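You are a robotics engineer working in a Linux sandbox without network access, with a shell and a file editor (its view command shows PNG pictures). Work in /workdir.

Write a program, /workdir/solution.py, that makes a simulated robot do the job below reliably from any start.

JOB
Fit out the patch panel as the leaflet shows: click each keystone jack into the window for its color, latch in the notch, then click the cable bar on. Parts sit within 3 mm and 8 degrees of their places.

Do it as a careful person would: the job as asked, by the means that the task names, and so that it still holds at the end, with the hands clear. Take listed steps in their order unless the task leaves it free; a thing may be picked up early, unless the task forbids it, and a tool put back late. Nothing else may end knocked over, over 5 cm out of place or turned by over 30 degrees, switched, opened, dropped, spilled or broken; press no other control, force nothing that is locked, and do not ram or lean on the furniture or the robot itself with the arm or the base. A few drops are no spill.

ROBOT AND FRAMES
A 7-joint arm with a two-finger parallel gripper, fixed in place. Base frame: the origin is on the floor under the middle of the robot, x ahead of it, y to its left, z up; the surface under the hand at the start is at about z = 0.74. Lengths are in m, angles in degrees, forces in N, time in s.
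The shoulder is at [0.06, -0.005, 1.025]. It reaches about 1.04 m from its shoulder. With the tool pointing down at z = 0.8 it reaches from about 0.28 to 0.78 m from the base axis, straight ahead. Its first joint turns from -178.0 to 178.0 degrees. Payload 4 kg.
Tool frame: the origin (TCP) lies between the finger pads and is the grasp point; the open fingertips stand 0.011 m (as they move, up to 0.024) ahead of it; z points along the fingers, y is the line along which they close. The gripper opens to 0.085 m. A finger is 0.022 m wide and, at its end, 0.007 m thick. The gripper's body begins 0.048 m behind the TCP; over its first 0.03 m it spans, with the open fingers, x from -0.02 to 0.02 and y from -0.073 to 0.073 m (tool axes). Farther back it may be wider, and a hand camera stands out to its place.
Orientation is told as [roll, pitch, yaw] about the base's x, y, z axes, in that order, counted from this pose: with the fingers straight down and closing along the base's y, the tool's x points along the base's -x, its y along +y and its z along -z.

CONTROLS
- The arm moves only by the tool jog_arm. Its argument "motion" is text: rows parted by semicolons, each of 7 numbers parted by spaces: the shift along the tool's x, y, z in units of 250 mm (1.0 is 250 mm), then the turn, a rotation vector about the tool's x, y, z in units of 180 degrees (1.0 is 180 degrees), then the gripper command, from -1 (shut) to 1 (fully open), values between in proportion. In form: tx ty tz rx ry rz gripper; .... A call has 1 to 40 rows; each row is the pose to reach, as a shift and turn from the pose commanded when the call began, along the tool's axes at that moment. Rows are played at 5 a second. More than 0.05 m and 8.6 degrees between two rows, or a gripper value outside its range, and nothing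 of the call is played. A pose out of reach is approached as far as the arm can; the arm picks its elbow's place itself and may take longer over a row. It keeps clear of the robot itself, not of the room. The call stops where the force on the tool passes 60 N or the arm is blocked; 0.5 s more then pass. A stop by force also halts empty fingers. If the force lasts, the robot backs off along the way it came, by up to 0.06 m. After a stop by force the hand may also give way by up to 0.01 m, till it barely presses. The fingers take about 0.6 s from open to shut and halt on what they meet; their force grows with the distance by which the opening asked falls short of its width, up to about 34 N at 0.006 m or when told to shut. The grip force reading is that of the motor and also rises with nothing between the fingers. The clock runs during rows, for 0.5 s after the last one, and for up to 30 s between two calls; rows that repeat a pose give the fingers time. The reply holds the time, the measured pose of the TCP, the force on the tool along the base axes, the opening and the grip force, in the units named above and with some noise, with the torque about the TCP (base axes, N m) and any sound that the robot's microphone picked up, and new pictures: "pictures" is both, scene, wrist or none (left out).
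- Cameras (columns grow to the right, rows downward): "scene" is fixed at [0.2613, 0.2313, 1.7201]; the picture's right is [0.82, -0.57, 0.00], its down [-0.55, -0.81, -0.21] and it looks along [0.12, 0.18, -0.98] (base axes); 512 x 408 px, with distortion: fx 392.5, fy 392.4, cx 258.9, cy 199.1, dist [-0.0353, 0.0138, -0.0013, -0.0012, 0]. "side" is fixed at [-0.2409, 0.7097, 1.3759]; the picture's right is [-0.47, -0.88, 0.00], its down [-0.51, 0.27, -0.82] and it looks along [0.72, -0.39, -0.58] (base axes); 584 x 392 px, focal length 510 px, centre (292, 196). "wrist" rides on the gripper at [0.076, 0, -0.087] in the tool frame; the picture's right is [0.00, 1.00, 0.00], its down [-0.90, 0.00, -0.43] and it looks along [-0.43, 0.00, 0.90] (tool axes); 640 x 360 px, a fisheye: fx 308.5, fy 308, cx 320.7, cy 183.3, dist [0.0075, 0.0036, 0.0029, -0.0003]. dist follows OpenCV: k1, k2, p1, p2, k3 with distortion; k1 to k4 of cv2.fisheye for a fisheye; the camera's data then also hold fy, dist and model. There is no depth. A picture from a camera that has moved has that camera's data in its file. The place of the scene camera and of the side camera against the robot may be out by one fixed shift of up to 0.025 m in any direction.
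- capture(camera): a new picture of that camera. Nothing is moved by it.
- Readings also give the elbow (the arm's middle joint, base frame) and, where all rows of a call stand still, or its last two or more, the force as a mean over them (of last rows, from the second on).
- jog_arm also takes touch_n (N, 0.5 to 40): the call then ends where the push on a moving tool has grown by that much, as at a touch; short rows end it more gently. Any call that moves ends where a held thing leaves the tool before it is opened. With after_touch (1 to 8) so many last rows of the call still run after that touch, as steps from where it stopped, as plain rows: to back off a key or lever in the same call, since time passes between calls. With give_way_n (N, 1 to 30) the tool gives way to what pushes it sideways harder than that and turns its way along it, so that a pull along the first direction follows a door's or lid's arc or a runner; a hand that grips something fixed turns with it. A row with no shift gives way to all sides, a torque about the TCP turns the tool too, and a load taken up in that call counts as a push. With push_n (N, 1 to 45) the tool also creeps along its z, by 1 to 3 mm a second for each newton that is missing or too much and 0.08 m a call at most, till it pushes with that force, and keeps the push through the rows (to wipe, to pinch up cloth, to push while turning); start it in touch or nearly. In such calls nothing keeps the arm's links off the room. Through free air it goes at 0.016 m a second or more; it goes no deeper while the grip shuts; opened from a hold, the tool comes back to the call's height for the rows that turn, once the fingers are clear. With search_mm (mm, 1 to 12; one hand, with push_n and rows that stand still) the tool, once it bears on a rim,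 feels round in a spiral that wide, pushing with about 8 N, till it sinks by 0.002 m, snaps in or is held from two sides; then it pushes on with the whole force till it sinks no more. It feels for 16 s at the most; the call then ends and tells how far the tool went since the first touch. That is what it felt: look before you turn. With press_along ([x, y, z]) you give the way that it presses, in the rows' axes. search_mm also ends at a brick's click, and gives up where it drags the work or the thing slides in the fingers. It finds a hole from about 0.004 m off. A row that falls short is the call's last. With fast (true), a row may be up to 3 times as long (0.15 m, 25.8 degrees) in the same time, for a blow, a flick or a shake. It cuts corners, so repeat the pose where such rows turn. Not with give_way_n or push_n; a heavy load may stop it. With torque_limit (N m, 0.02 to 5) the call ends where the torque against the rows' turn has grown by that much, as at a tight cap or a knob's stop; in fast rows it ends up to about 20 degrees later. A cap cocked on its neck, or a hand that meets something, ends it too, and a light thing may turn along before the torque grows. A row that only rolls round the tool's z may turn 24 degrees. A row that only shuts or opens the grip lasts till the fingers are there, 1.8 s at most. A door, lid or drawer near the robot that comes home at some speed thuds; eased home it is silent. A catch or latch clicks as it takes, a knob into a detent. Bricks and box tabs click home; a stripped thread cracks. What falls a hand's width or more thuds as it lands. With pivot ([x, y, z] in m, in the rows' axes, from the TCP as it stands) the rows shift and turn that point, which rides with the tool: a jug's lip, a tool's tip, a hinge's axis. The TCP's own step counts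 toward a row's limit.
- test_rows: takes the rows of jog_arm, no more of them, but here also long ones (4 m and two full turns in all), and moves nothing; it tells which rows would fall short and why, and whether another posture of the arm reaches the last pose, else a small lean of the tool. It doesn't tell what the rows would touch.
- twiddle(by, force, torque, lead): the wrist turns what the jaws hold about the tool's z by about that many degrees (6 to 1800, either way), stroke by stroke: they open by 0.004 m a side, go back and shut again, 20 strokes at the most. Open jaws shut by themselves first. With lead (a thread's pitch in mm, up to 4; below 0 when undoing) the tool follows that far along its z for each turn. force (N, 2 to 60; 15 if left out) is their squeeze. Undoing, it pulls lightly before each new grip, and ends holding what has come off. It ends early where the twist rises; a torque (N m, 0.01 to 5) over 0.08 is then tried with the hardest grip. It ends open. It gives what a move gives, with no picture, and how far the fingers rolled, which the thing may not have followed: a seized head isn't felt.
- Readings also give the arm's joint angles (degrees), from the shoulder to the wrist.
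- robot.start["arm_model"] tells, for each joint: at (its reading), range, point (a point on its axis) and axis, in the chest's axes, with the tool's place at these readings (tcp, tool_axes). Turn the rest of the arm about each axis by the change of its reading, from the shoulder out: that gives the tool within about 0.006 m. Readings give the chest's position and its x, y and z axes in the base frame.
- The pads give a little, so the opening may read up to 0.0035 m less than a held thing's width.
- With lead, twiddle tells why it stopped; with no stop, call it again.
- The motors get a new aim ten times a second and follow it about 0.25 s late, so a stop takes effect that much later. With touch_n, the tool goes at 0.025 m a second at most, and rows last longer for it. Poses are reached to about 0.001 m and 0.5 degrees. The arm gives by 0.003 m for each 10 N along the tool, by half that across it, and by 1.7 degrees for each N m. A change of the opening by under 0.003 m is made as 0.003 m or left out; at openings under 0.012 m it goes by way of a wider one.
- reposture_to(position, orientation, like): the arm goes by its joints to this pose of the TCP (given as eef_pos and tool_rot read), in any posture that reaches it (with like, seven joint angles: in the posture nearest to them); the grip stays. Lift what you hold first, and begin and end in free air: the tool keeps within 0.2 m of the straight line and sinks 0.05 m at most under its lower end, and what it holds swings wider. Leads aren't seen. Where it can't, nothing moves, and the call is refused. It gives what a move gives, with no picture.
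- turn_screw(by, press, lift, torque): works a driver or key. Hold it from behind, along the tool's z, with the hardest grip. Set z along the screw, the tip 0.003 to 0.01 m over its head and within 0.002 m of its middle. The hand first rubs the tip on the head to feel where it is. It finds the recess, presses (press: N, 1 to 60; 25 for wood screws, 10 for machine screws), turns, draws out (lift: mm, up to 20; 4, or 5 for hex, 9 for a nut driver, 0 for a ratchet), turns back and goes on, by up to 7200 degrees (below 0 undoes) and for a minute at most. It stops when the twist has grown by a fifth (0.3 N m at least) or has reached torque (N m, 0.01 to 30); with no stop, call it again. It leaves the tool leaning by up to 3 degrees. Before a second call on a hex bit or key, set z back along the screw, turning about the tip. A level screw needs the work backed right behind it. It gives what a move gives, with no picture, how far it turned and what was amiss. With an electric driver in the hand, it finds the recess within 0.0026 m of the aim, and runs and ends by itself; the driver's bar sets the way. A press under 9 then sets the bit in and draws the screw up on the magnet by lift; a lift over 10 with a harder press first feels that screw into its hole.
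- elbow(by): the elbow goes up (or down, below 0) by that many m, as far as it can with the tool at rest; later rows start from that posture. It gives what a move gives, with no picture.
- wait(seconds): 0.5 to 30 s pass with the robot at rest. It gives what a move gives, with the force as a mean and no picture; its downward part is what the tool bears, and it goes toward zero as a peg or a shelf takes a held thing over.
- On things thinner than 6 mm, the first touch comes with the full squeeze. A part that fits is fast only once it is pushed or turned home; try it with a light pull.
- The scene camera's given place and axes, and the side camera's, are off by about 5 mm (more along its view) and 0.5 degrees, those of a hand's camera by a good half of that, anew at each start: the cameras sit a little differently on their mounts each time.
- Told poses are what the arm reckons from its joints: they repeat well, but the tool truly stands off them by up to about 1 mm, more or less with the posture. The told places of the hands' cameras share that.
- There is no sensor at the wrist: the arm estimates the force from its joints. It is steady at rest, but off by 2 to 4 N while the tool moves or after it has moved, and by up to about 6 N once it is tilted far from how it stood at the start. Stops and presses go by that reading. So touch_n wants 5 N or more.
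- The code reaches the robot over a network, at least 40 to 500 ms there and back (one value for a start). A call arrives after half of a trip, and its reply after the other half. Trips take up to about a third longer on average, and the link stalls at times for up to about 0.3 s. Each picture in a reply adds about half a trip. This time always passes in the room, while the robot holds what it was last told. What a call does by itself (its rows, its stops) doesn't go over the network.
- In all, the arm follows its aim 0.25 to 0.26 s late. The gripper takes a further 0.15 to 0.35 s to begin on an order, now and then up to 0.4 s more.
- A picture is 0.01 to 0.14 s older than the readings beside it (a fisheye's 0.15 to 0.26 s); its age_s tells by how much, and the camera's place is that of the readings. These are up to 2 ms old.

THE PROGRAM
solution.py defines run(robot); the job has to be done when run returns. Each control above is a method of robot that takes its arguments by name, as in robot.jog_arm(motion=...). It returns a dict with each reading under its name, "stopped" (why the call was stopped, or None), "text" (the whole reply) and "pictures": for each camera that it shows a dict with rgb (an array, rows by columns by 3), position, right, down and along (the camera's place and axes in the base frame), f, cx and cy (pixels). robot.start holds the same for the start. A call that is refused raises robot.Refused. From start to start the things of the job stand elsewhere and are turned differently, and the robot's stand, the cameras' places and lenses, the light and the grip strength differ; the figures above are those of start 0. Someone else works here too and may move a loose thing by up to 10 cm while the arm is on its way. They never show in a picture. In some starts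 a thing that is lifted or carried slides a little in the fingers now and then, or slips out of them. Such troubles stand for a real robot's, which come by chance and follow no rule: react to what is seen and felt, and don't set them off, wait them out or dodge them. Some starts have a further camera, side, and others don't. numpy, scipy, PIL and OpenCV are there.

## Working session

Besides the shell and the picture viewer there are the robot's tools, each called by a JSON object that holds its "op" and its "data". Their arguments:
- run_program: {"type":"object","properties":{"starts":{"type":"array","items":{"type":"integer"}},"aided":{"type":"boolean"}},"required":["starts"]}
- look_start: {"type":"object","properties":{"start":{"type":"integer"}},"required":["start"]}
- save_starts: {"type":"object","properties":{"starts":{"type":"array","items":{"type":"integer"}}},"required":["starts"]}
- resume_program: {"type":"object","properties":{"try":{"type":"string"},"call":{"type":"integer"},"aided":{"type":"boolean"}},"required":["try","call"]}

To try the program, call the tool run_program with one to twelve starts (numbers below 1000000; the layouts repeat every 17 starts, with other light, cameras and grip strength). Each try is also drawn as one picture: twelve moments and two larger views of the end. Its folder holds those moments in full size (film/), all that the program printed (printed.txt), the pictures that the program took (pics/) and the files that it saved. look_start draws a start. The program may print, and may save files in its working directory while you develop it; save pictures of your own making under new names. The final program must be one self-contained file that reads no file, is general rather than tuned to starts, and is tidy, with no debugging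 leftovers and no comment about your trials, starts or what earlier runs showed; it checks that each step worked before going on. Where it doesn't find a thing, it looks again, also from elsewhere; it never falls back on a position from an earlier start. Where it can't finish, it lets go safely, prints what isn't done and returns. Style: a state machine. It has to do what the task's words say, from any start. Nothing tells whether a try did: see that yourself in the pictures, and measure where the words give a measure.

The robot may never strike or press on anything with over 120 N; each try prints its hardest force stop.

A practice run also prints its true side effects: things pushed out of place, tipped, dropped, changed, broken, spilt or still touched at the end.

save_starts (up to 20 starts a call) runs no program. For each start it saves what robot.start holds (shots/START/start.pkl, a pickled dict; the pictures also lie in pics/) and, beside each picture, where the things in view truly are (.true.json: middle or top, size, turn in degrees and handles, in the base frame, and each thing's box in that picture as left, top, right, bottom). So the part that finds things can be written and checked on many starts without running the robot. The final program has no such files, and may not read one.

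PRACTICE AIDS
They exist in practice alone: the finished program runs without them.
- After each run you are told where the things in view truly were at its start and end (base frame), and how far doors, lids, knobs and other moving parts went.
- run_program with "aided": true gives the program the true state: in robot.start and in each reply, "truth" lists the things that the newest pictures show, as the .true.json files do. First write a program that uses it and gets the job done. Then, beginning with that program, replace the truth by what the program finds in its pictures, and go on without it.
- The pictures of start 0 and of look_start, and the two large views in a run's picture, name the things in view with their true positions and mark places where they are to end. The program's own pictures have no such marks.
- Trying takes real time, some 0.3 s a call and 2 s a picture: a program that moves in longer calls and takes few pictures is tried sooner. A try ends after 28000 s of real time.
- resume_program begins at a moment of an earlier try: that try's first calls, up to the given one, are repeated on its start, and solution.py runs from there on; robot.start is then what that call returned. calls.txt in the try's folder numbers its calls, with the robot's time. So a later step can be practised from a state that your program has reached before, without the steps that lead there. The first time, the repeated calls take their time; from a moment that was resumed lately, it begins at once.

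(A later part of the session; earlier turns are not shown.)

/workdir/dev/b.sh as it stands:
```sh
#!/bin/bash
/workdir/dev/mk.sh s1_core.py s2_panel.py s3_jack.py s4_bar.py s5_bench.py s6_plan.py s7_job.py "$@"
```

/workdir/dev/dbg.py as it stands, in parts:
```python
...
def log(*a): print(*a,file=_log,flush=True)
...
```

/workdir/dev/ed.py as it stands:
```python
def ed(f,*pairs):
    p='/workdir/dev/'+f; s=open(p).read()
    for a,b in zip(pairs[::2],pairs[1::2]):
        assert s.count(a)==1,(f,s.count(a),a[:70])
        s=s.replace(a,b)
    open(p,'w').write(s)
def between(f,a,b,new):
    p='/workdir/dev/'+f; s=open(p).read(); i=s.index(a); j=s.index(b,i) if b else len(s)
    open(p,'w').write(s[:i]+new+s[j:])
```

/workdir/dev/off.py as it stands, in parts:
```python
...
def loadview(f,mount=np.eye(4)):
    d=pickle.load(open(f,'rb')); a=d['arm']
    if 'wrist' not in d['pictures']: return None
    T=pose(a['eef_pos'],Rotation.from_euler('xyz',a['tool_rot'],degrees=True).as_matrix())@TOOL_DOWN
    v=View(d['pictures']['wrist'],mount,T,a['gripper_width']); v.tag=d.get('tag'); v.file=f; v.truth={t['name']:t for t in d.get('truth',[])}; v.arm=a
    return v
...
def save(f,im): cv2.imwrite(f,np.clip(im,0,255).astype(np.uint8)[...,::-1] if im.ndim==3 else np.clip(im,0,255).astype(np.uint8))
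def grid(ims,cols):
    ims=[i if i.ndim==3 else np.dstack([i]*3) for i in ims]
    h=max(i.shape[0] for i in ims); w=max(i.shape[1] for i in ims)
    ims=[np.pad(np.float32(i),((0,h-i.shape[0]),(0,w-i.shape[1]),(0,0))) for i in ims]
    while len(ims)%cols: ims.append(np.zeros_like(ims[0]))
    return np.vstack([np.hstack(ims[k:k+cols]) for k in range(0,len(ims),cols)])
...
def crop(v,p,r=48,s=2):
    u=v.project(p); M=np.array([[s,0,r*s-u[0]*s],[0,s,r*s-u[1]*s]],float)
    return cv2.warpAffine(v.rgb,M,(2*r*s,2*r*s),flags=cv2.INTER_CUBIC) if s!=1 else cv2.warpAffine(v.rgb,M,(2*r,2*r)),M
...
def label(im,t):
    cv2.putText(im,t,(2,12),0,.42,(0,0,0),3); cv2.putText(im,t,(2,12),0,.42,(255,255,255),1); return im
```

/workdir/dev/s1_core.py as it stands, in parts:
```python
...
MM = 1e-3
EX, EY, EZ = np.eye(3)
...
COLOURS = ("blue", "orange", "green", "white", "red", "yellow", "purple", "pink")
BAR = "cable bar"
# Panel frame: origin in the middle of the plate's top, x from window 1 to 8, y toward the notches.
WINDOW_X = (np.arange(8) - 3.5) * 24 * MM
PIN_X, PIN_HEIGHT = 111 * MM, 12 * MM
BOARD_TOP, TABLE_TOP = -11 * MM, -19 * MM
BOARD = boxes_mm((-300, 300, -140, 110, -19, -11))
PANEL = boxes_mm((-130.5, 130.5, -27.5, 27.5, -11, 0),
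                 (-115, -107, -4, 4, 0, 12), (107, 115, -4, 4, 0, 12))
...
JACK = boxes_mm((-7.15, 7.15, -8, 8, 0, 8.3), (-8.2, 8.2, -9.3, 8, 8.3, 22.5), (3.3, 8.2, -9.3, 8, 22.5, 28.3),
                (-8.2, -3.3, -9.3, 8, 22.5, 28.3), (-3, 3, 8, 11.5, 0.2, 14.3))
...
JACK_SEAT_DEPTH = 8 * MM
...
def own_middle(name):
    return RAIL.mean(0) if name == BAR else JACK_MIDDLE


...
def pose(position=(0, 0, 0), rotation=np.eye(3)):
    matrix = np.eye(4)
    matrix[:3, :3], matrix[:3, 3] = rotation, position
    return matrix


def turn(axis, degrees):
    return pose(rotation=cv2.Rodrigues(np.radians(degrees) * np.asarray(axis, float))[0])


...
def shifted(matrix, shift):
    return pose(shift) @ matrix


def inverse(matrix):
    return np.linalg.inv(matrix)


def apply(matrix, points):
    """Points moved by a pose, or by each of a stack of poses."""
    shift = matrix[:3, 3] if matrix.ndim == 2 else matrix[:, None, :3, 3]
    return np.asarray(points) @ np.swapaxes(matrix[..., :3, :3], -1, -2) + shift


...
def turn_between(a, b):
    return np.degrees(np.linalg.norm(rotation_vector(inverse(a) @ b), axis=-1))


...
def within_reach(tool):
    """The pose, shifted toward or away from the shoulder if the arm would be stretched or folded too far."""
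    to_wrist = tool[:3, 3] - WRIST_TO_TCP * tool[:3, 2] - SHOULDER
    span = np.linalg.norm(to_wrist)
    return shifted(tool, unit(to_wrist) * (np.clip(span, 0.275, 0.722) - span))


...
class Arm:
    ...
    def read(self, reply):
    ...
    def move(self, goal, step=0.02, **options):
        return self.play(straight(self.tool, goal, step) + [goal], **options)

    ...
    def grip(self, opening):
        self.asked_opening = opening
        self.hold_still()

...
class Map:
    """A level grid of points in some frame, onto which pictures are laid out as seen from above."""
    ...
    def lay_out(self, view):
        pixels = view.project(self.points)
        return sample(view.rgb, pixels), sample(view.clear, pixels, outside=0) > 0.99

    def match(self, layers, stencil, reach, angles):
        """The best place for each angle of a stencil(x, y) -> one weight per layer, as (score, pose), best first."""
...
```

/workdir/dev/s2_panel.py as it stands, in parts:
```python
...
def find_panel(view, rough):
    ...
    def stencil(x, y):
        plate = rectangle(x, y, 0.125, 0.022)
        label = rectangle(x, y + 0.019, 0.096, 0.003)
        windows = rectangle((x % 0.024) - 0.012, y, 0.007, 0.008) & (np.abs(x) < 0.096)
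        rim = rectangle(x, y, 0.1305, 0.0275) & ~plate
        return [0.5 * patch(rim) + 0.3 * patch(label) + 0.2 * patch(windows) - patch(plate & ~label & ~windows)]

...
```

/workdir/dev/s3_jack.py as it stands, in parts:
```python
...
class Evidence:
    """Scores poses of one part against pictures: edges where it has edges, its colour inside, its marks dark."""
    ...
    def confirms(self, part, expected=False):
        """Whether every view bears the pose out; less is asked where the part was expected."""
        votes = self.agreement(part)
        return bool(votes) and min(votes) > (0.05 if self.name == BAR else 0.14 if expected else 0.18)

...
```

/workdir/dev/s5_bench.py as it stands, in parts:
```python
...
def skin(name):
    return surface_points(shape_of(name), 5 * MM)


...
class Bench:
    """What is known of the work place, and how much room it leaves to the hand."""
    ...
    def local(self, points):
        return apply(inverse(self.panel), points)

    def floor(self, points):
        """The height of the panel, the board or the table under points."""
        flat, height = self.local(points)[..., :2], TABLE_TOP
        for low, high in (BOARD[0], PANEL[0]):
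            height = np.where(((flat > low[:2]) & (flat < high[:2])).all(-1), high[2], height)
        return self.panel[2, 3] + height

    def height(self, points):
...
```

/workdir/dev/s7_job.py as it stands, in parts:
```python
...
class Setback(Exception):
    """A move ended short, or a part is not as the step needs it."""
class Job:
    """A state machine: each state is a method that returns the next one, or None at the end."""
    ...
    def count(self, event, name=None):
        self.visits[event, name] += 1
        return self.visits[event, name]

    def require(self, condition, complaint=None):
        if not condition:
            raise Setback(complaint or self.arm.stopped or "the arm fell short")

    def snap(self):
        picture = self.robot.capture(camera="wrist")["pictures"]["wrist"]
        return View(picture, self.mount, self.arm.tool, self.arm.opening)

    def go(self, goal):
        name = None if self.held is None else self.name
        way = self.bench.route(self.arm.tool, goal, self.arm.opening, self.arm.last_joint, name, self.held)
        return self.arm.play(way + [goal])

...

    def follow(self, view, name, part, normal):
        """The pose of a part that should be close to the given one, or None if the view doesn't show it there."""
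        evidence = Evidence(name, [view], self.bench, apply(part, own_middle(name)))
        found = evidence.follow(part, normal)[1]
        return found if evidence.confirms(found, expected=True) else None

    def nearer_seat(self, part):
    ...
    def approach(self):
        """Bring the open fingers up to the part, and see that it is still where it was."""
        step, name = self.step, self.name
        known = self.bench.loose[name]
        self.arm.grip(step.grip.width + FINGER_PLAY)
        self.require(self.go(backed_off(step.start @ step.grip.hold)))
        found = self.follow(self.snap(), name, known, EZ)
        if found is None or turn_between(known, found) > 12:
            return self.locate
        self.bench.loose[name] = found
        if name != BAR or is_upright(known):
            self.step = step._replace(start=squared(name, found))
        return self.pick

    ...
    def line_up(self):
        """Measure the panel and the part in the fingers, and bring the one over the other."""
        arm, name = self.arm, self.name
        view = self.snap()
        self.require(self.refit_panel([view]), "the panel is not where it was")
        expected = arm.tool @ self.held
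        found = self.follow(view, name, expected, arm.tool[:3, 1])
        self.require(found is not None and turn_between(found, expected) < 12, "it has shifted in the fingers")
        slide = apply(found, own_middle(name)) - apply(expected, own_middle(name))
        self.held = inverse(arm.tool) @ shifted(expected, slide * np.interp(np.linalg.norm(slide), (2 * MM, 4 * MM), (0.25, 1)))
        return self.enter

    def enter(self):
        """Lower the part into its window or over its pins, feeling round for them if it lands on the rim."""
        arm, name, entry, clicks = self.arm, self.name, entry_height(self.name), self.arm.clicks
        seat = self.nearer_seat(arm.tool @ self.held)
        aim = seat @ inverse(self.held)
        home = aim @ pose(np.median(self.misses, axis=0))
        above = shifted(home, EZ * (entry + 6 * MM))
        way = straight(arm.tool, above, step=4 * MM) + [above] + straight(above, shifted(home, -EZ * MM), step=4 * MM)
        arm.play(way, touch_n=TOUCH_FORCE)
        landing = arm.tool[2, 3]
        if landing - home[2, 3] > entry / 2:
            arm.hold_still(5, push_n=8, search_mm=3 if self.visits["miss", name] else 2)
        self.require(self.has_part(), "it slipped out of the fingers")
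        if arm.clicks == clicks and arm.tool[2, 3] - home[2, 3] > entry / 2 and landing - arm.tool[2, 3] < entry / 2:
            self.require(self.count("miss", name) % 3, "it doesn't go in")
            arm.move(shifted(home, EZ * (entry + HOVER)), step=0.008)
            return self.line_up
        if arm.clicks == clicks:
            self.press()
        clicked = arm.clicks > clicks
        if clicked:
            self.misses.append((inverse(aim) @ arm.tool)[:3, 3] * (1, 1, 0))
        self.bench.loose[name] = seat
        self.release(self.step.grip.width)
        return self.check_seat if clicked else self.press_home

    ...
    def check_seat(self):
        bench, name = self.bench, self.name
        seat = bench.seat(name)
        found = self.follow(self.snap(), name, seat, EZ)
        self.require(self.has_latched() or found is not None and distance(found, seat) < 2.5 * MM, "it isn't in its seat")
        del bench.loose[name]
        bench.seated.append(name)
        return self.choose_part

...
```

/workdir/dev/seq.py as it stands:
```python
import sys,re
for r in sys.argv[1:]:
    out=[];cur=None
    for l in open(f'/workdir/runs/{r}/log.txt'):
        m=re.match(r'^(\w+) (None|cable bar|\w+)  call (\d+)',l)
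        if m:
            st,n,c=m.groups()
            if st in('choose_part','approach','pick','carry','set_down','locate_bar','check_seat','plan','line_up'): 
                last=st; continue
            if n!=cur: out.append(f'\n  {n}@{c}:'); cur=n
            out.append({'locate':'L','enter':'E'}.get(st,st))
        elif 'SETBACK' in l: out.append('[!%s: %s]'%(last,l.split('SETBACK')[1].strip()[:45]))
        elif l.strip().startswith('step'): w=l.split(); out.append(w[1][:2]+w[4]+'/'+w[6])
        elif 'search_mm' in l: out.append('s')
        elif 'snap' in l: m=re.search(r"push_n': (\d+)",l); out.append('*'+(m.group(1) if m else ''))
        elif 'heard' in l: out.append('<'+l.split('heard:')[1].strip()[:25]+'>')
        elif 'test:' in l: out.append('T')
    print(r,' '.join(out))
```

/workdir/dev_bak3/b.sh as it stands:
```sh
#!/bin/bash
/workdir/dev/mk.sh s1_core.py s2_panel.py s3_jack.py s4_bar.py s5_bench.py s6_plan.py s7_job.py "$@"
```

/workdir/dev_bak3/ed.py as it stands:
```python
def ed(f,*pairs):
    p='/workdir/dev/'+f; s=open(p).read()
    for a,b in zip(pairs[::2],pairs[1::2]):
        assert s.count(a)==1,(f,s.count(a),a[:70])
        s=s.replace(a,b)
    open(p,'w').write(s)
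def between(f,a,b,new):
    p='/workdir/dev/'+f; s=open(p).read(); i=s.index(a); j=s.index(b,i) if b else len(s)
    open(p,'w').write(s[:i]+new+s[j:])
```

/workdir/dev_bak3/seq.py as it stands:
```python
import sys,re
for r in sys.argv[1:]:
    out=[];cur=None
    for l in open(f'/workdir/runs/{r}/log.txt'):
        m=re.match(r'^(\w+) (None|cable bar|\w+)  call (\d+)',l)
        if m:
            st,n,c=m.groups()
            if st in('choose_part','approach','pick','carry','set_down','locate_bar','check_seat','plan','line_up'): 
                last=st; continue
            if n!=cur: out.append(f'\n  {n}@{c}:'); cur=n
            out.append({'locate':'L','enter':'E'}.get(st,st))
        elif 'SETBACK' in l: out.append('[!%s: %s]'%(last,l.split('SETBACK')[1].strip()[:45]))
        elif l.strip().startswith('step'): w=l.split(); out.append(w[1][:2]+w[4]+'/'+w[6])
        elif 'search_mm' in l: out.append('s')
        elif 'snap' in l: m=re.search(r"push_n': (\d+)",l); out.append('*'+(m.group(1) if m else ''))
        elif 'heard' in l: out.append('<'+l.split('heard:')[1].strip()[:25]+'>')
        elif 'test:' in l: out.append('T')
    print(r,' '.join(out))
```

```bash
cd /workdir; cat > /tmp/e4.py <<'E'
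exec(open('/workdir/dev/ed.py').read())
ed('s7_job.py','''    def follow(self, view, name, part, normal):
        """The pose of a part that should be close to the given one, or None if the view doesn't show it there."""
        evidence = Evidence(name, [view], self.bench, apply(part, own_middle(name)))
        found = evidence.follow(part, normal)[1]
        return found if evidence.confirms(found, expected=True) else None
''','''    def follow(self, view, part, normal):
        """The pose of the part, which should be close to the given one, or None if the view doesn't show it there."""
        evidence = Evidence(self.name, [view], self.bench, apply(part, own_middle(self.name)))
        found = evidence.follow(part, normal)[1]
        return found if evidence.confirms(found, expected=True) and turn_between(part, found) < 12 else None

    def second_opinion(self, check, part):
        """When a check by one picture fails, the step is done over; if it fails again, the picture is just too poor."""
        return None if self.count(check, self.name) % 2 else part
''',
'''        found = self.follow(self.snap(), name, known, EZ)
        if found is None or turn_between(known, found) > 12:
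            return self.locate
''','''        found = self.follow(self.snap(), known, EZ)
        found = self.second_opinion("on the table", known) if found is None else found
        if found is None:
            return self.locate
''','''        found = self.follow(view, name, expected, arm.tool[:3, 1])
        self.require(found is not None and turn_between(found, expected) < 12, "it has shifted in the fingers")
''','''        found = self.follow(view, expected, arm.tool[:3, 1])
        found = self.second_opinion("in the fingers", expected) if found is None else found
        self.require(found is not None, "it has shifted in the fingers")
''','self.follow(self.snap(), name, seat, EZ)','self.follow(self.snap(), seat, EZ)',
'''        if landing - home[2, 3] > entry / 2:
''','''        if arm.clicks == clicks and landing - home[2, 3] > entry / 2:
''')
E
python /tmp/e4.py; cat > dev/x_drop.py <<'E'

MOST_VISITS=60
_carry=Job.carry; _rng=None
DROPS={'blue':0,'orange':1,'green':1,'white':4,'red':2,'yellow':1,'purple':2,'pink':2,BAR:3}
def carry(self):
    global _rng
    if _rng is None: _rng=np.random.default_rng(int(abs(self.robot.start['eef_pos'][0])*1e4)+int(self.robot.start['pictures']['wrist']['rgb'].sum())%1000+SEED)
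    rng=_rng; arm,b,name=self.arm,self.bench,self.name
    if name!=self.wanted or self.visits['drop',name]>=DROPS[name] or (self.step.action!='seat' and rng.random()<.75): return _carry(self)
    self.count('drop',name)
    arm.move(within_reach(shifted(arm.tool,.015*EZ)),step=.008)
    part=self.step.goal.copy(); mid=apply(part,own_middle(name))
    at=(rng.uniform(-60,60),rng.uniform(-40,40),0) if name==BAR else (WINDOW_X[COLOURS.index(name)]/MM+rng.uniform(-55,20),rng.normal()*10,0)
    to=apply(b.panel,np.array(at)*MM); part=pose(to)@turn(EZ,rng.normal()*12)@pose(-mid)@part
    pts=apply(part,skin(name)); top=b.panel[2,3]+(0.0203 if name==BAR or at[0]<WINDOW_X[COLOURS.index(name)]/MM-6 else 0)
    part=shifted(part,EZ*(top-pts[:,2].min()+rng.uniform(8,30)*MM))
    self.go(part@inverse(self.held)); arm.grip(self.step.grip.width+.008); arm.grip(0)
    r=self.robot._r.jog_arm(motion='0 0 0 0 0 0 -1',pictures='wrist')
    t=[t for t in r.get('truth',[]) if t['name'].startswith(name)]
    log('DROP',name,self.step.action,np.round(at),'->',b.local(np.array(t[0]['middle']))*1e3 if t else None)
    raise Setback('dropped on purpose')
Job.carry=carry
SEED=0
E
dev/b.sh dbg.py x_drop.py; python - <<'E'
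import json,glob
print(open(sorted(glob.glob('/workdir/shots/0/pics/*wrist.true.json'))[0]).read()[:500])
E
```

```text
{"time_s": 0.0, "things": [{"name": "blue keystone", "centre": [0.339, 0.318, 0.756], "size": [0.017, 0.021, 0.029], "yaw": 96.0, "tilt": 90, "foot_top_z": [0.748, 0.765], "box": [421, 59, 454, 83]}, {"name": "orange keystone", "centre": [0.201, 0.457, 0.756], "size": [0.017, 0.021, 0.029], "yaw": 12.0, "tilt": 90, "foot_top_z": [0.748, 0.765], "box": [526, -43, 562, -5]}, {"name": "green keystone", "centre": [0.643, 0.299, 0.756], "size": [0.017, 0.021, 0.029], "yaw": 167.0, "tilt": 90, "foot_t
```

{"op": "run_program", "data": {"starts": [35,38], "aided": true}}

```text
start 35: the program crashed; ended at 258 s after 110 calls; force stops 0; side effects: none; picture: runs/030_start35/film.png
truly, at the start (base frame, m): blue keystone middle [0.222, 0.293, 0.756], turned 87.0 degrees; orange keystone middle [-0.013, 0.571, 0.756], turned 105.0 degrees; green keystone middle [0.304, 0.209, 0.756], turned -7.0 degrees; white keystone middle [0.152, 0.621, 0.756], turned -99.0 degrees; red keystone middle [0.082, 0.729, 0.756], turned 159.0 degrees; yellow keystone middle [0.291, 0.34, 0.756], turned -176.0 degrees; purple keystone middle [0.03, 0.771, 0.756], turned 148.0 degrees; pink keystone middle [0.429, 0.375, 0.756], turned 173.0 degrees; cable bar middle [0.32, 0.552, 0.753], turned -7.0 degrees; patch panel middle [0.184, 0.509, 0.759], turned -45.0 degrees; panel kit board middle [0.173, 0.499, 0.748], turned -45.0 degrees
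truly, at the end (base frame, m): blue keystone middle [0.125, 0.57, 0.766], turned -45.0 degrees; orange keystone middle [0.144, 0.556, 0.768], turned -45.0 degrees; green keystone middle [0.304, 0.209, 0.756], turned -7.0 degrees; white keystone middle [0.152, 0.621, 0.756], turned -99.0 degrees; red keystone middle [0.082, 0.73, 0.756], turned 159.0 degrees; yellow keystone middle [0.291, 0.34, 0.756], turned -176.0 degrees; purple keystone middle [0.03, 0.771, 0.756], turned 148.0 degrees; pink keystone middle [0.429, 0.375, 0.756], turned 173.0 degrees; cable bar middle [0.32, 0.552, 0.753], turned -7.0 degrees; patch panel middle [0.184, 0.51, 0.759], turned -45.0 degrees; panel kit board middle [0.173, 0.499, 0.748], turned -45.0 degrees; panel leaflet middle [0.543, 0.677, 0.873], turned -33.0 degrees
Traceback (most recent call last):
  File "solution.py", line 1848, in run
    drive(job,rec)
    ~~~~~^^^^^^^^^
  File "solution.py", line 1869, in drive
    job.run()
    ~~~~~~~^^
  File "solution.py", line 1349, in run
    state = state()
  File "solution.py", line 1856, in g
    try: r=f()
           ~^^
  File "solution.py", line 1890, in carry
    log('DROP',name,self.step.action,np.round(at),'->',b.local(np.array(t[0]['middle']))*1e3 if t else None)
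                                                                        ~~~~^^^^^^^^^^
KeyError: 'middle'

start 38: the program crashed; ended at 168 s after 73 calls; force stops 0; side effects: none; picture: runs/030_start38/film.png
truly, at the start (base frame, m): blue keystone middle [0.347, 0.235, 0.756], turned -50.0 degrees; orange keystone middle [0.197, 0.43, 0.756], turned 164.0 degrees; green keystone middle [0.607, 0.267, 0.756], turned -155.0 degrees; white keystone middle [0.264, 0.416, 0.756], turned 8.0 degrees; red keystone middle [0.253, 0.631, 0.756], turned -31.0 degrees; yellow keystone middle [0.472, 0.292, 0.756], turned -132.0 degrees; purple keystone middle [0.148, 0.422, 0.756], turned -153.0 degrees; pink keystone middle [0.528, 0.13, 0.753], turned -45.0 degrees; cable bar middle [0.508, 0.422, 0.753], turned 114.0 degrees; patch panel middle [0.361, 0.403, 0.759], turned -45.0 degrees; panel kit board middle [0.35, 0.392, 0.748], turned -45.0 degrees
truly, at the end (base frame, m): blue keystone middle [0.301, 0.463, 0.766], turned -44.0 degrees; orange keystone middle [0.425, 0.417, 0.756], turned 83.0 degrees; green keystone middle [0.607, 0.267, 0.756], turned -155.0 degrees; white keystone middle [0.264, 0.416, 0.756], turned 8.0 degrees; red keystone middle [0.253, 0.631, 0.756], turned -31.0 degrees; yellow keystone middle [0.472, 0.292, 0.756], turned -132.0 degrees; purple keystone middle [0.148, 0.422, 0.756], turned -153.0 degrees; pink keystone middle [0.528, 0.13, 0.753], turned -45.0 degrees; cable bar middle [0.508, 0.422, 0.753], turned 114.0 degrees; patch panel middle [0.36, 0.403, 0.759], turned -45.0 degrees; panel kit board middle [0.35, 0.392, 0.748], turned -45.0 degrees; panel leaflet middle [0.668, 0.574, 0.873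], turned -41.0 degrees
Traceback (most recent call last):
  File "solution.py", line 1848, in run
    drive(job,rec)
    ~~~~~^^^^^^^^^
  File "solution.py", line 1869, in drive
    job.run()
    ~~~~~~~^^
  File "solution.py", line 1349, in run
    state = state()
  File "solution.py", line 1856, in g
    try: r=f()
           ~^^
  File "solution.py", line 1890, in carry
    log('DROP',name,self.step.action,np.round(at),'->',b.local(np.array(t[0]['middle']))*1e3 if t else None)
                                                                        ~~~~^^^^^^^^^^
KeyError: 'middle'
```

```bash
cd /workdir; sed -i "s/b.local(np.array(t\[0\]\['middle'\]))\*1e3 if t else None)/(b.local(np.array(t[0]['centre']))*1e3,t[0].get('tilt')) if t else None)/" dev/x_drop.py; grep -n "log('DROP" dev/x_drop.py; dev/b.sh dbg.py x_drop.py
```

```text
20:    log('DROP',name,self.step.action,np.round(at),'->',(b.local(np.array(t[0]['centre']))*1e3,t[0].get('tilt')) if t else None)
```

{"op": "run_program", "data": {"starts": [35,38], "aided": true}}

```text
start 35: the program ran to its end; ended at 2549 s after 1050 calls; force stops 0; side effects: none; picture: runs/031_start35/film.png
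truly, at the start (base frame, m): blue keystone middle [0.222, 0.293, 0.756], turned 87.0 degrees; orange keystone middle [-0.013, 0.571, 0.756], turned 105.0 degrees; green keystone middle [0.304, 0.209, 0.756], turned -7.0 degrees; white keystone middle [0.152, 0.621, 0.756], turned -99.0 degrees; red keystone middle [0.082, 0.729, 0.756], turned 159.0 degrees; yellow keystone middle [0.291, 0.34, 0.756], turned -176.0 degrees; purple keystone middle [0.03, 0.771, 0.756], turned 148.0 degrees; pink keystone middle [0.429, 0.375, 0.756], turned 173.0 degrees; cable bar middle [0.32, 0.552, 0.753], turned -7.0 degrees; patch panel middle [0.184, 0.509, 0.759], turned -45.0 degrees; panel kit board middle [0.173, 0.499, 0.748], turned -45.0 degrees
truly, at the end (base frame, m): blue keystone middle [0.126, 0.57, 0.766], turned -45.0 degrees; orange keystone middle [0.143, 0.553, 0.766], turned -45.0 degrees; green keystone middle [0.16, 0.536, 0.766], turned -45.0 degrees; white keystone middle [0.177, 0.519, 0.766], turned -45.0 degrees; red keystone middle [0.181, 0.45, 0.762], turned 39.0 degrees; yellow keystone middle [0.211, 0.485, 0.766], turned -45.0 degrees; purple keystone middle [0.228, 0.468, 0.766], turned -45.0 degrees; pink keystone middle [0.245, 0.451, 0.766], turned -45.0 degrees; cable bar middle [0.032, 0.608, 0.757], turned -75.0 degrees; patch panel middle [0.185, 0.509, 0.759], turned -45.0 degrees; panel kit board middle [0.173, 0.499, 0.748], turned -45.0 degrees; panel leaflet middle [0.543, 0.677, 0.873], turned -33.0 degrees
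orange: dropped on purpose
green: dropped on purpose
white: dropped on purpose
white: dropped on purpose
white: dropped on purpose
white: dropped on purpose
red: dropped on purpose
red: dropped on purpose
yellow: dropped on purpose
purple: dropped on purpose
purple: dropped on purpose
pink: dropped on purpose
pink: dropped on purpose
Not done: red, cable bar
calls 1037 clock 2549.2 cpu 253

start 38: the program ran to its end; ended at 2732 s after 1217 calls; force stops 0; side effects: none; picture: runs/031_start38/film.png
truly, at the start (base frame, m): blue keystone middle [0.347, 0.235, 0.756], turned -50.0 degrees; orange keystone middle [0.197, 0.43, 0.756], turned 164.0 degrees; green keystone middle [0.607, 0.267, 0.756], turned -155.0 degrees; white keystone middle [0.264, 0.416, 0.756], turned 8.0 degrees; red keystone middle [0.253, 0.631, 0.756], turned -31.0 degrees; yellow keystone middle [0.472, 0.292, 0.756], turned -132.0 degrees; purple keystone middle [0.148, 0.422, 0.756], turned -153.0 degrees; pink keystone middle [0.528, 0.13, 0.753], turned -45.0 degrees; cable bar middle [0.508, 0.422, 0.753], turned 114.0 degrees; patch panel middle [0.361, 0.403, 0.759], turned -45.0 degrees; panel kit board middle [0.35, 0.392, 0.748], turned -45.0 degrees
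truly, at the end (base frame, m): blue keystone middle [0.303, 0.463, 0.766], turned -45.0 degrees; orange keystone middle [0.355, 0.467, 0.762], turned -125.0 degrees; green keystone middle [0.332, 0.458, 0.77], turned 56.0 degrees; white keystone middle [0.319, 0.438, 0.773], turned -17.0 degrees; red keystone middle [0.37, 0.396, 0.766], turned -45.0 degrees; yellow keystone middle [0.387, 0.379, 0.766], turned -45.0 degrees; purple keystone middle [0.404, 0.362, 0.766], turned -45.0 degrees; pink keystone middle [0.421, 0.345, 0.766], turned -45.0 degrees; cable bar middle [0.498, 0.246, 0.757], turned 46.0 degrees; patch panel middle [0.361, 0.403, 0.759], turned -45.0 degrees; panel kit board middle [0.35, 0.393, 0.748], turned -45.0 degrees; panel leaflet middle [0.668, 0.574, 0.873], turned -41.0 degrees
orange: dropped on purpose
green: dropped on purpose
white: dropped on purpose
red: dropped on purpose
red: dropped on purpose
red: stopped in row 10: the held thing left the tool; the commanded pose is now the measured one
yellow: dropped on purpose
purple: dropped on purpose
purple: dropped on purpose
pink: dropped on purpose
pink: dropped on purpose
Not done: orange, green, white, cable bar
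calls 1207 clock 2731.8 cpu 336
```

```bash
cd /workdir; python - <<'E'
exec(open('/workdir/dev/ed.py').read())
ed('seq.py',"        elif 'SETBACK' in l:","        elif l.startswith('DROP'): out.append('DROP'+re.sub(r'\\.\\d*','',l.split('->')[1].strip()).replace('array','').replace(' ',''))\n        elif 'on purpose' in l: pass\n        elif 'SETBACK' in l:")
E
python dev/seq.py 031_start35 031_start38
```

```text
031_start35 
  None@0: find_panel 
  blue@18: L L survey L mo28/16/15 L mo17/45/45 se17/0/0 E s *35 
  orange@96: L mo17/44/45 se17/0/0 DROP(([-60,0,13]),13) recover L 
  white@135: L mo28/15/15 
  orange@155: L 
  cable bar@162: L mo12/9/9 
  orange@183: L mo28/33/15 L mo16/45/45 se17/0/0 E *15 
  green@239: L mo28/30/30 L mo17/45/45 se17/0/0 DROP(([-52,12,35]),14) recover L L survey L mo16/44/45 se17/0/0 E *25 
  white@340: L mo17/45/45 se17/0/0 DROP(([-1,1,15]),1) recover se17/0/0 DROP(([-63,73,0]),90) recover L L survey L mo16/29/61 se17/0/0 DROP(([-25,-90,0]),90) recover L L survey L mo28/42/15 L mo17/45/45 se17/0/0 DROP(([0,0,14]),0) recover L se17/0/0 E s *25 
  red@536: L mo17/44/45 se17/0/0 DROP(([39,-72,0]),105) recover L L survey L mo16/43/61 se17/0/0 DROP(([38,-44,3]),180) recover L L survey L survey L survey L survey L survey L survey skip_part 
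  yellow@727: L mo17/45/45 DROP(([47,13,15]),0) recover L mo17/44/45 se17/0/0 E s *25 
  purple@788: L mo17/44/45 DROP(([70,-69,0]),90) recover L L survey L mo16/29/61 DROP(([-17,-49,3]),180) recover L L survey L mo16/42/31 L mo16/43/61 se17/0/0 E s *25 
  pink@918: L mo17/35/55 DROP(([54,75,-2]),90) recover L L survey L mo17/45/45 DROP(([90,-7,11]),90) recover L mo28/0/0 L mo16/45/45 se17/0/0 E s *25 finish
031_start38 
  None@0: find_panel 
  blue@18: L mo17/44/45 se17/0/0 E s *25 
  orange@55: L mo17/44/45 DROP(([-47,41,3]),180) recover L L survey L 
  white@101: L mo17/45/45 
  orange@120: L 
  white@127: L mo17/0/0 
  orange@146: L 
  cable bar@153: L mo12/1/1 
  orange@174: L survey L survey L survey L survey L survey L survey skip_part 
  green@281: L mo28/1/0 L mo17/45/45 se17/0/0 DROP(([-58,18,11]),90) recover L L survey L 
  orange@359: L L L L L 
  green@394: survey L survey L survey L survey L survey L survey skip_part 
  white@494: L se17/0/0 DROP(([-52,-4,14]),0) recover L L survey L L survey L L L survey L L L L survey L L L L survey L L L L survey L L L L survey skip_part 
  red@704: L mo28/15/15 L mo17/45/45 se17/0/0 DROP(([4,-4,14]),0) recover L se17/0/0 DROP(([-27,2,14]),0) recover L mo17/45/45 [!carry: stopped in row 10: the held thing left the to] recover L mo17/46/45 se17/0/0 E s *35 
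  yellow@832: L mo28/29/30 L mo17/36/55 se17/0/0 DROP(([-26,78,-2]),90) recover L L survey L mo17/35/55 se17/0/0 E s *25 
  purple@943: L mo17/45/45 DROP(([59,9,7]),89) recover L mo28/44/45 L mo17/45/45 DROP(([15,-11,36]),0) recover L mo17/45/45 se17/0/0 E *25 
  pink@1044: L mo17/56/45 se17/0/0 DROP(([69,56,-2]),90) recover L L survey L mo17/35/55 se17/0/0 DROP(([82,56,0]),90) recover L L survey L mo16/0/0 L mo16/45/45 se17/0/0 E s *25 finish
```

```bash
cd /workdir; awk '/call 6[0-9][0-9] /{p=1} /call 7[0-9][0-9] /{p=0} p' runs/031_start35/log.txt | cut -c1-140 | head -42; echo; grep -A12 "^locate white  call 5[2-9]" runs/031_start38/log.txt | cut -c1-150 | head -60; cat > /tmp/v1.py <<'E'
exec(open('/workdir/dev/off.py').read())
def caps(run,a,b,tag=None):
    for f in sorted(glob.glob(f'/workdir/runs/{run}/c[01]*.pkl')):
        if a<=int(f[-8:-4])<=b:
            d=pickle.load(open(f,'rb'))
            if 'wrist' in d['pictures'] and (tag is None or d['tag']==tag): yield f,d['state'],loadview(f,d['state']['mount'])
def bench_of(st):
    b=Bench(st['bench']['panel']); b.__dict__.update(st['bench']); return b
E
cat > /tmp/v2.py <<'E'
exec(open('/tmp/v1.py').read())
ims=[]
for run,a,b,at in (('031_start35',640,660,(38,-44,3)),('031_start38',174,182,(-47,41,3)),('031_start38',394,402,(-58,18,11)),('031_start38',545,570,(-52,-4,14))):
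    for f,st,v in list(caps(run,a,b,'locate'))[:3]:
        P=st['bench']['panel']; ims.append(label(np.uint8(crop(v,apply(P,np.array(at)*MM),70,2)[0].clip(0,255)).copy(),f[-21:]))
save('/tmp/o.png',grid(ims,4))
E
python /tmp/v2.py
```

```text
pick red  call 600 clock 1435 cpu 123
   [602] {'touch_n': 8} [ 38.32 -55.73  18.66] F [-2.2, -0.5, 0.8] w 0.0276  []
      width 16.8 [ 0.    0.15 -0.12] mm [-0.  0.  0.] deg
carry red  call 603 clock 1440 cpu 123
set_down red  call 605 clock 1448 cpu 123
   [606] {'touch_n': 5} [-220.3  -101.91   16.36] F [-3.1, -0.7, 3.1] w 0.0168 stopped in row 5: the force on the tool changed by as much a 
plan red  call 608 clock 1454 cpu 123
      step seat seat w 17 tilt 0/0 strain 0.0/0.0 [-238.54  -91.54  -10.97] -> [12.  0. -8.]
approach red  call 609 clock 1454 cpu 123
      follow red [ 0.53 -0.11  0.06] mm [-0.   -0.    0.71] deg
      confirms red [0.53]
pick red  call 612 clock 1461 cpu 123
   [614] {'touch_n': 8} [-237.91  -90.68   30.46] F [-1.6, -0.7, 0.8] w 0.0272  []
      width 17.5 [-0.75  0.    0.13] mm [0. 0. 0.] deg
carry red  call 615 clock 1467 cpu 123
DROP red seat [11.  7.  0.] -> (array([ 38.67, -44.77,   3.56]), 180)
  SETBACK dropped on purpose
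recover red  call 619 clock 1477 cpu 123
locate red  call 620 clock 1480 cpu 123
      follow red [-0.47 -0.38 -0.  ] mm [ 0.    0.   -3.94] deg
      window red [ 1.12 -1.06  5.15] mm [ -0.65 -14.48   1.57] deg [0.12 0.02 0.14] [-0.01 -0.02  0.03]
      confirms red [0.13 0.03 0.12]
locate red  call 627 clock 1497 cpu 125
survey red  call 627 clock 1497 cpu 125
locate red  call 640 clock 1529 cpu 130
      confirms red [0.59 0.67 0.5 ]
      confirms pink [0.42 0.09 0.19]
plan red  call 647 clock 1552 cpu 134
survey red  call 647 clock 1552 cpu 134
locate red  call 660 clock 1585 cpu 138
      confirms red [0.55 0.57 0.8 ]
      confirms pink [0.24 0.08 0.21]
plan red  call 667 clock 1604 cpu 142
survey red  call 667 clock 1604 cpu 142
locate red  call 680 clock 1637 cpu 146
      confirms red [0.59 0.66 0.51]
      confirms pink [0.7  0.24 0.13]
plan red  call 687 clock 1658 cpu 151
survey red  call 687 clock 1658 cpu 151

locate white  call 520 clock 1178 cpu 154
survey white  call 520 clock 1178 cpu 154
locate white  call 533 clock 1209 cpu 159
      confirms white [-0.07 -0.24 -0.02]
locate white  call 540 clock 1228 cpu 161
survey white  call 540 clock 1228 cpu 161
locate white  call 553 clock 1256 cpu 166
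      confirms white [-0.08  0.07 -0.  ]
locate white  call 560 clock 1278 cpu 170
      confirms white [-0.18  0.13 -0.16]
locate white  call 567 clock 1296 cpu 172
survey white  call 567 clock 1296 cpu 172
locate white  call 580 clock 1324 cpu 179
      confirms white [ 0.08  0.03 -0.13]
locate white  call 587 clock 1348 cpu 181
      confirms white [-0.07 -0.23 -0.07]
locate white  call 594 clock 1366 cpu 183
      confirms white [-0.1  -0.2  -0.07]
locate white  call 601 clock 1380 cpu 186
survey white  call 601 clock 1380 cpu 186
locate white  call 614 clock 1412 cpu 190
      confirms white [-0.1  -0.03 -0.04]
locate white  call 621 clock 1432 cpu 192
      confirms white [-0.11 -0.17 -0.17]
locate white  call 628 clock 1448 cpu 194
      confirms white [-0.12 -0.18 -0.11]
locate white  call 635 clock 1462 cpu 196
survey white  call 635 clock 1462 cpu 196
locate white  call 648 clock 1489 cpu 200
```

View /tmp/o.png

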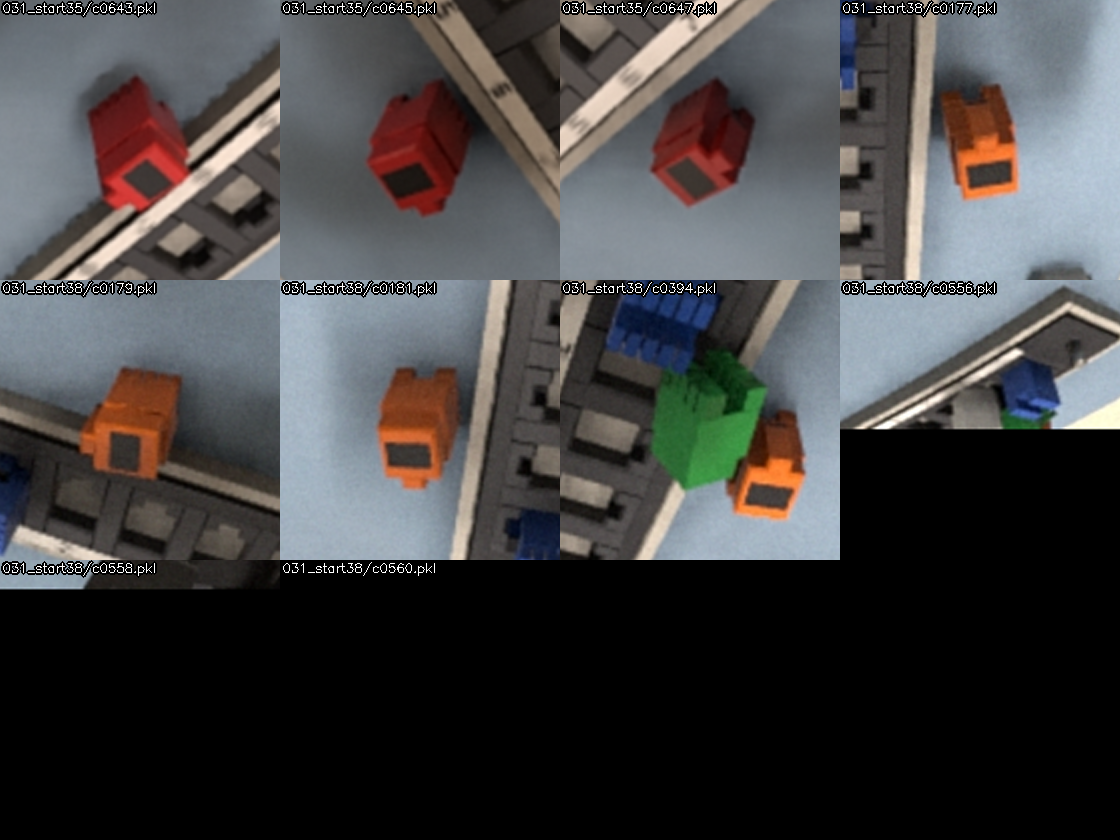

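```bash
cd /workdir; cat > /tmp/e5.py <<'E'
exec(open('/workdir/dev/ed.py').read())
ed('s5_bench.py','''        """The height of the panel, the board or the table under points."""
        flat, height = self.local(points)[..., :2], TABLE_TOP
        for low, high in (BOARD[0], PANEL[0]):
            height = np.where(((flat > low[:2]) & (flat < high[:2])).all(-1), high[2], height)
        return self.panel[2, 3] + height
''','''        """The height of the seated jacks, the panel, the board or the table under points."""
        flat, height = self.local(points)[..., :2], TABLE_TOP
        for low, high in (BOARD[0], PANEL[0]):
            height = np.where(((flat > low[:2]) & (flat < high[:2])).all(-1), high[2], height)
        windows = [number for number, name in enumerate(COLOURS) if name in self.seated]
        taken = np.isin(np.floor(flat[..., 0] / PITCH + 4), windows) & (np.abs(flat[..., 1]) < 8.5 * MM)
        return self.panel[2, 3] + np.where(taken, JACK[:, 1, 2].max() - JACK_SEAT_DEPTH, height)
''')
ed('s1_core.py','''WINDOW_X = (np.arange(8) - 3.5) * 24 * MM
''','''PITCH = 24 * MM
WINDOW_X = (np.arange(8) - 3.5) * PITCH
''')
ed('s2_panel.py','(x % 0.024) - 0.012','x % PITCH - PITCH / 2')
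E
python /tmp/e5.py; cat > /tmp/sets.py <<'E'
exec(open('/tmp/v1.py').read())
import re
def groups(run,tags):
    """consecutive captures per state call"""
    L=[(m.group(1),m.group(2),int(m.group(3))) for m in (re.match(r'^(\w+) (None|cable bar|\w+)  call (\d+)',l) for l in open(f'/workdir/runs/{run}/log.txt')) if m]
    for (t,n,c),(_,_,c2) in zip(L,L[1:]):
        if t in tags and c2>c:
            fs=[f for f in (f'/workdir/runs/{run}/c{k:04d}.pkl' for k in range(c+1,c2+1)) if os.path.exists(f)]
            if fs: yield t,n,c,fs,f'/workdir/runs/{run}/'
def load(fs):
    st=pickle.load(open(fs[-1],'rb'))['state']; return [v for v in (loadview(f,st['mount']) for f in fs) if v],bench_of(st),st
E
cat > /tmp/w1.py <<'E'
exec(open('/tmp/sets.py').read())
ims=[]
for run,pick in (('031_start38',(520,540,)),('031_start35',(627,)),('023_start17',(182,))):
  for t,n,c,fs,_ in groups(run,('survey',)):
    if c not in pick: continue
    vs,b,st=load(fs)
    if 'white' in b.seated: b.seated.remove('white')
    g=Map(b.panel,(-.15,.15),(-.05,.05),0,1.2*MM); g.points[...,2]=b.floor(g.points)+.008
    for v in vs:
        rgb,seen=g.lay_out(v); ims.append(rgb*seen[...,None])
    print(run,c,len(vs))
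save('/tmp/o.png',grid(ims,6))
E
python /tmp/w1.py
```

```text
031_start38 520 6
031_start38 540 6
031_start35 627 6
023_start17 182 6
```

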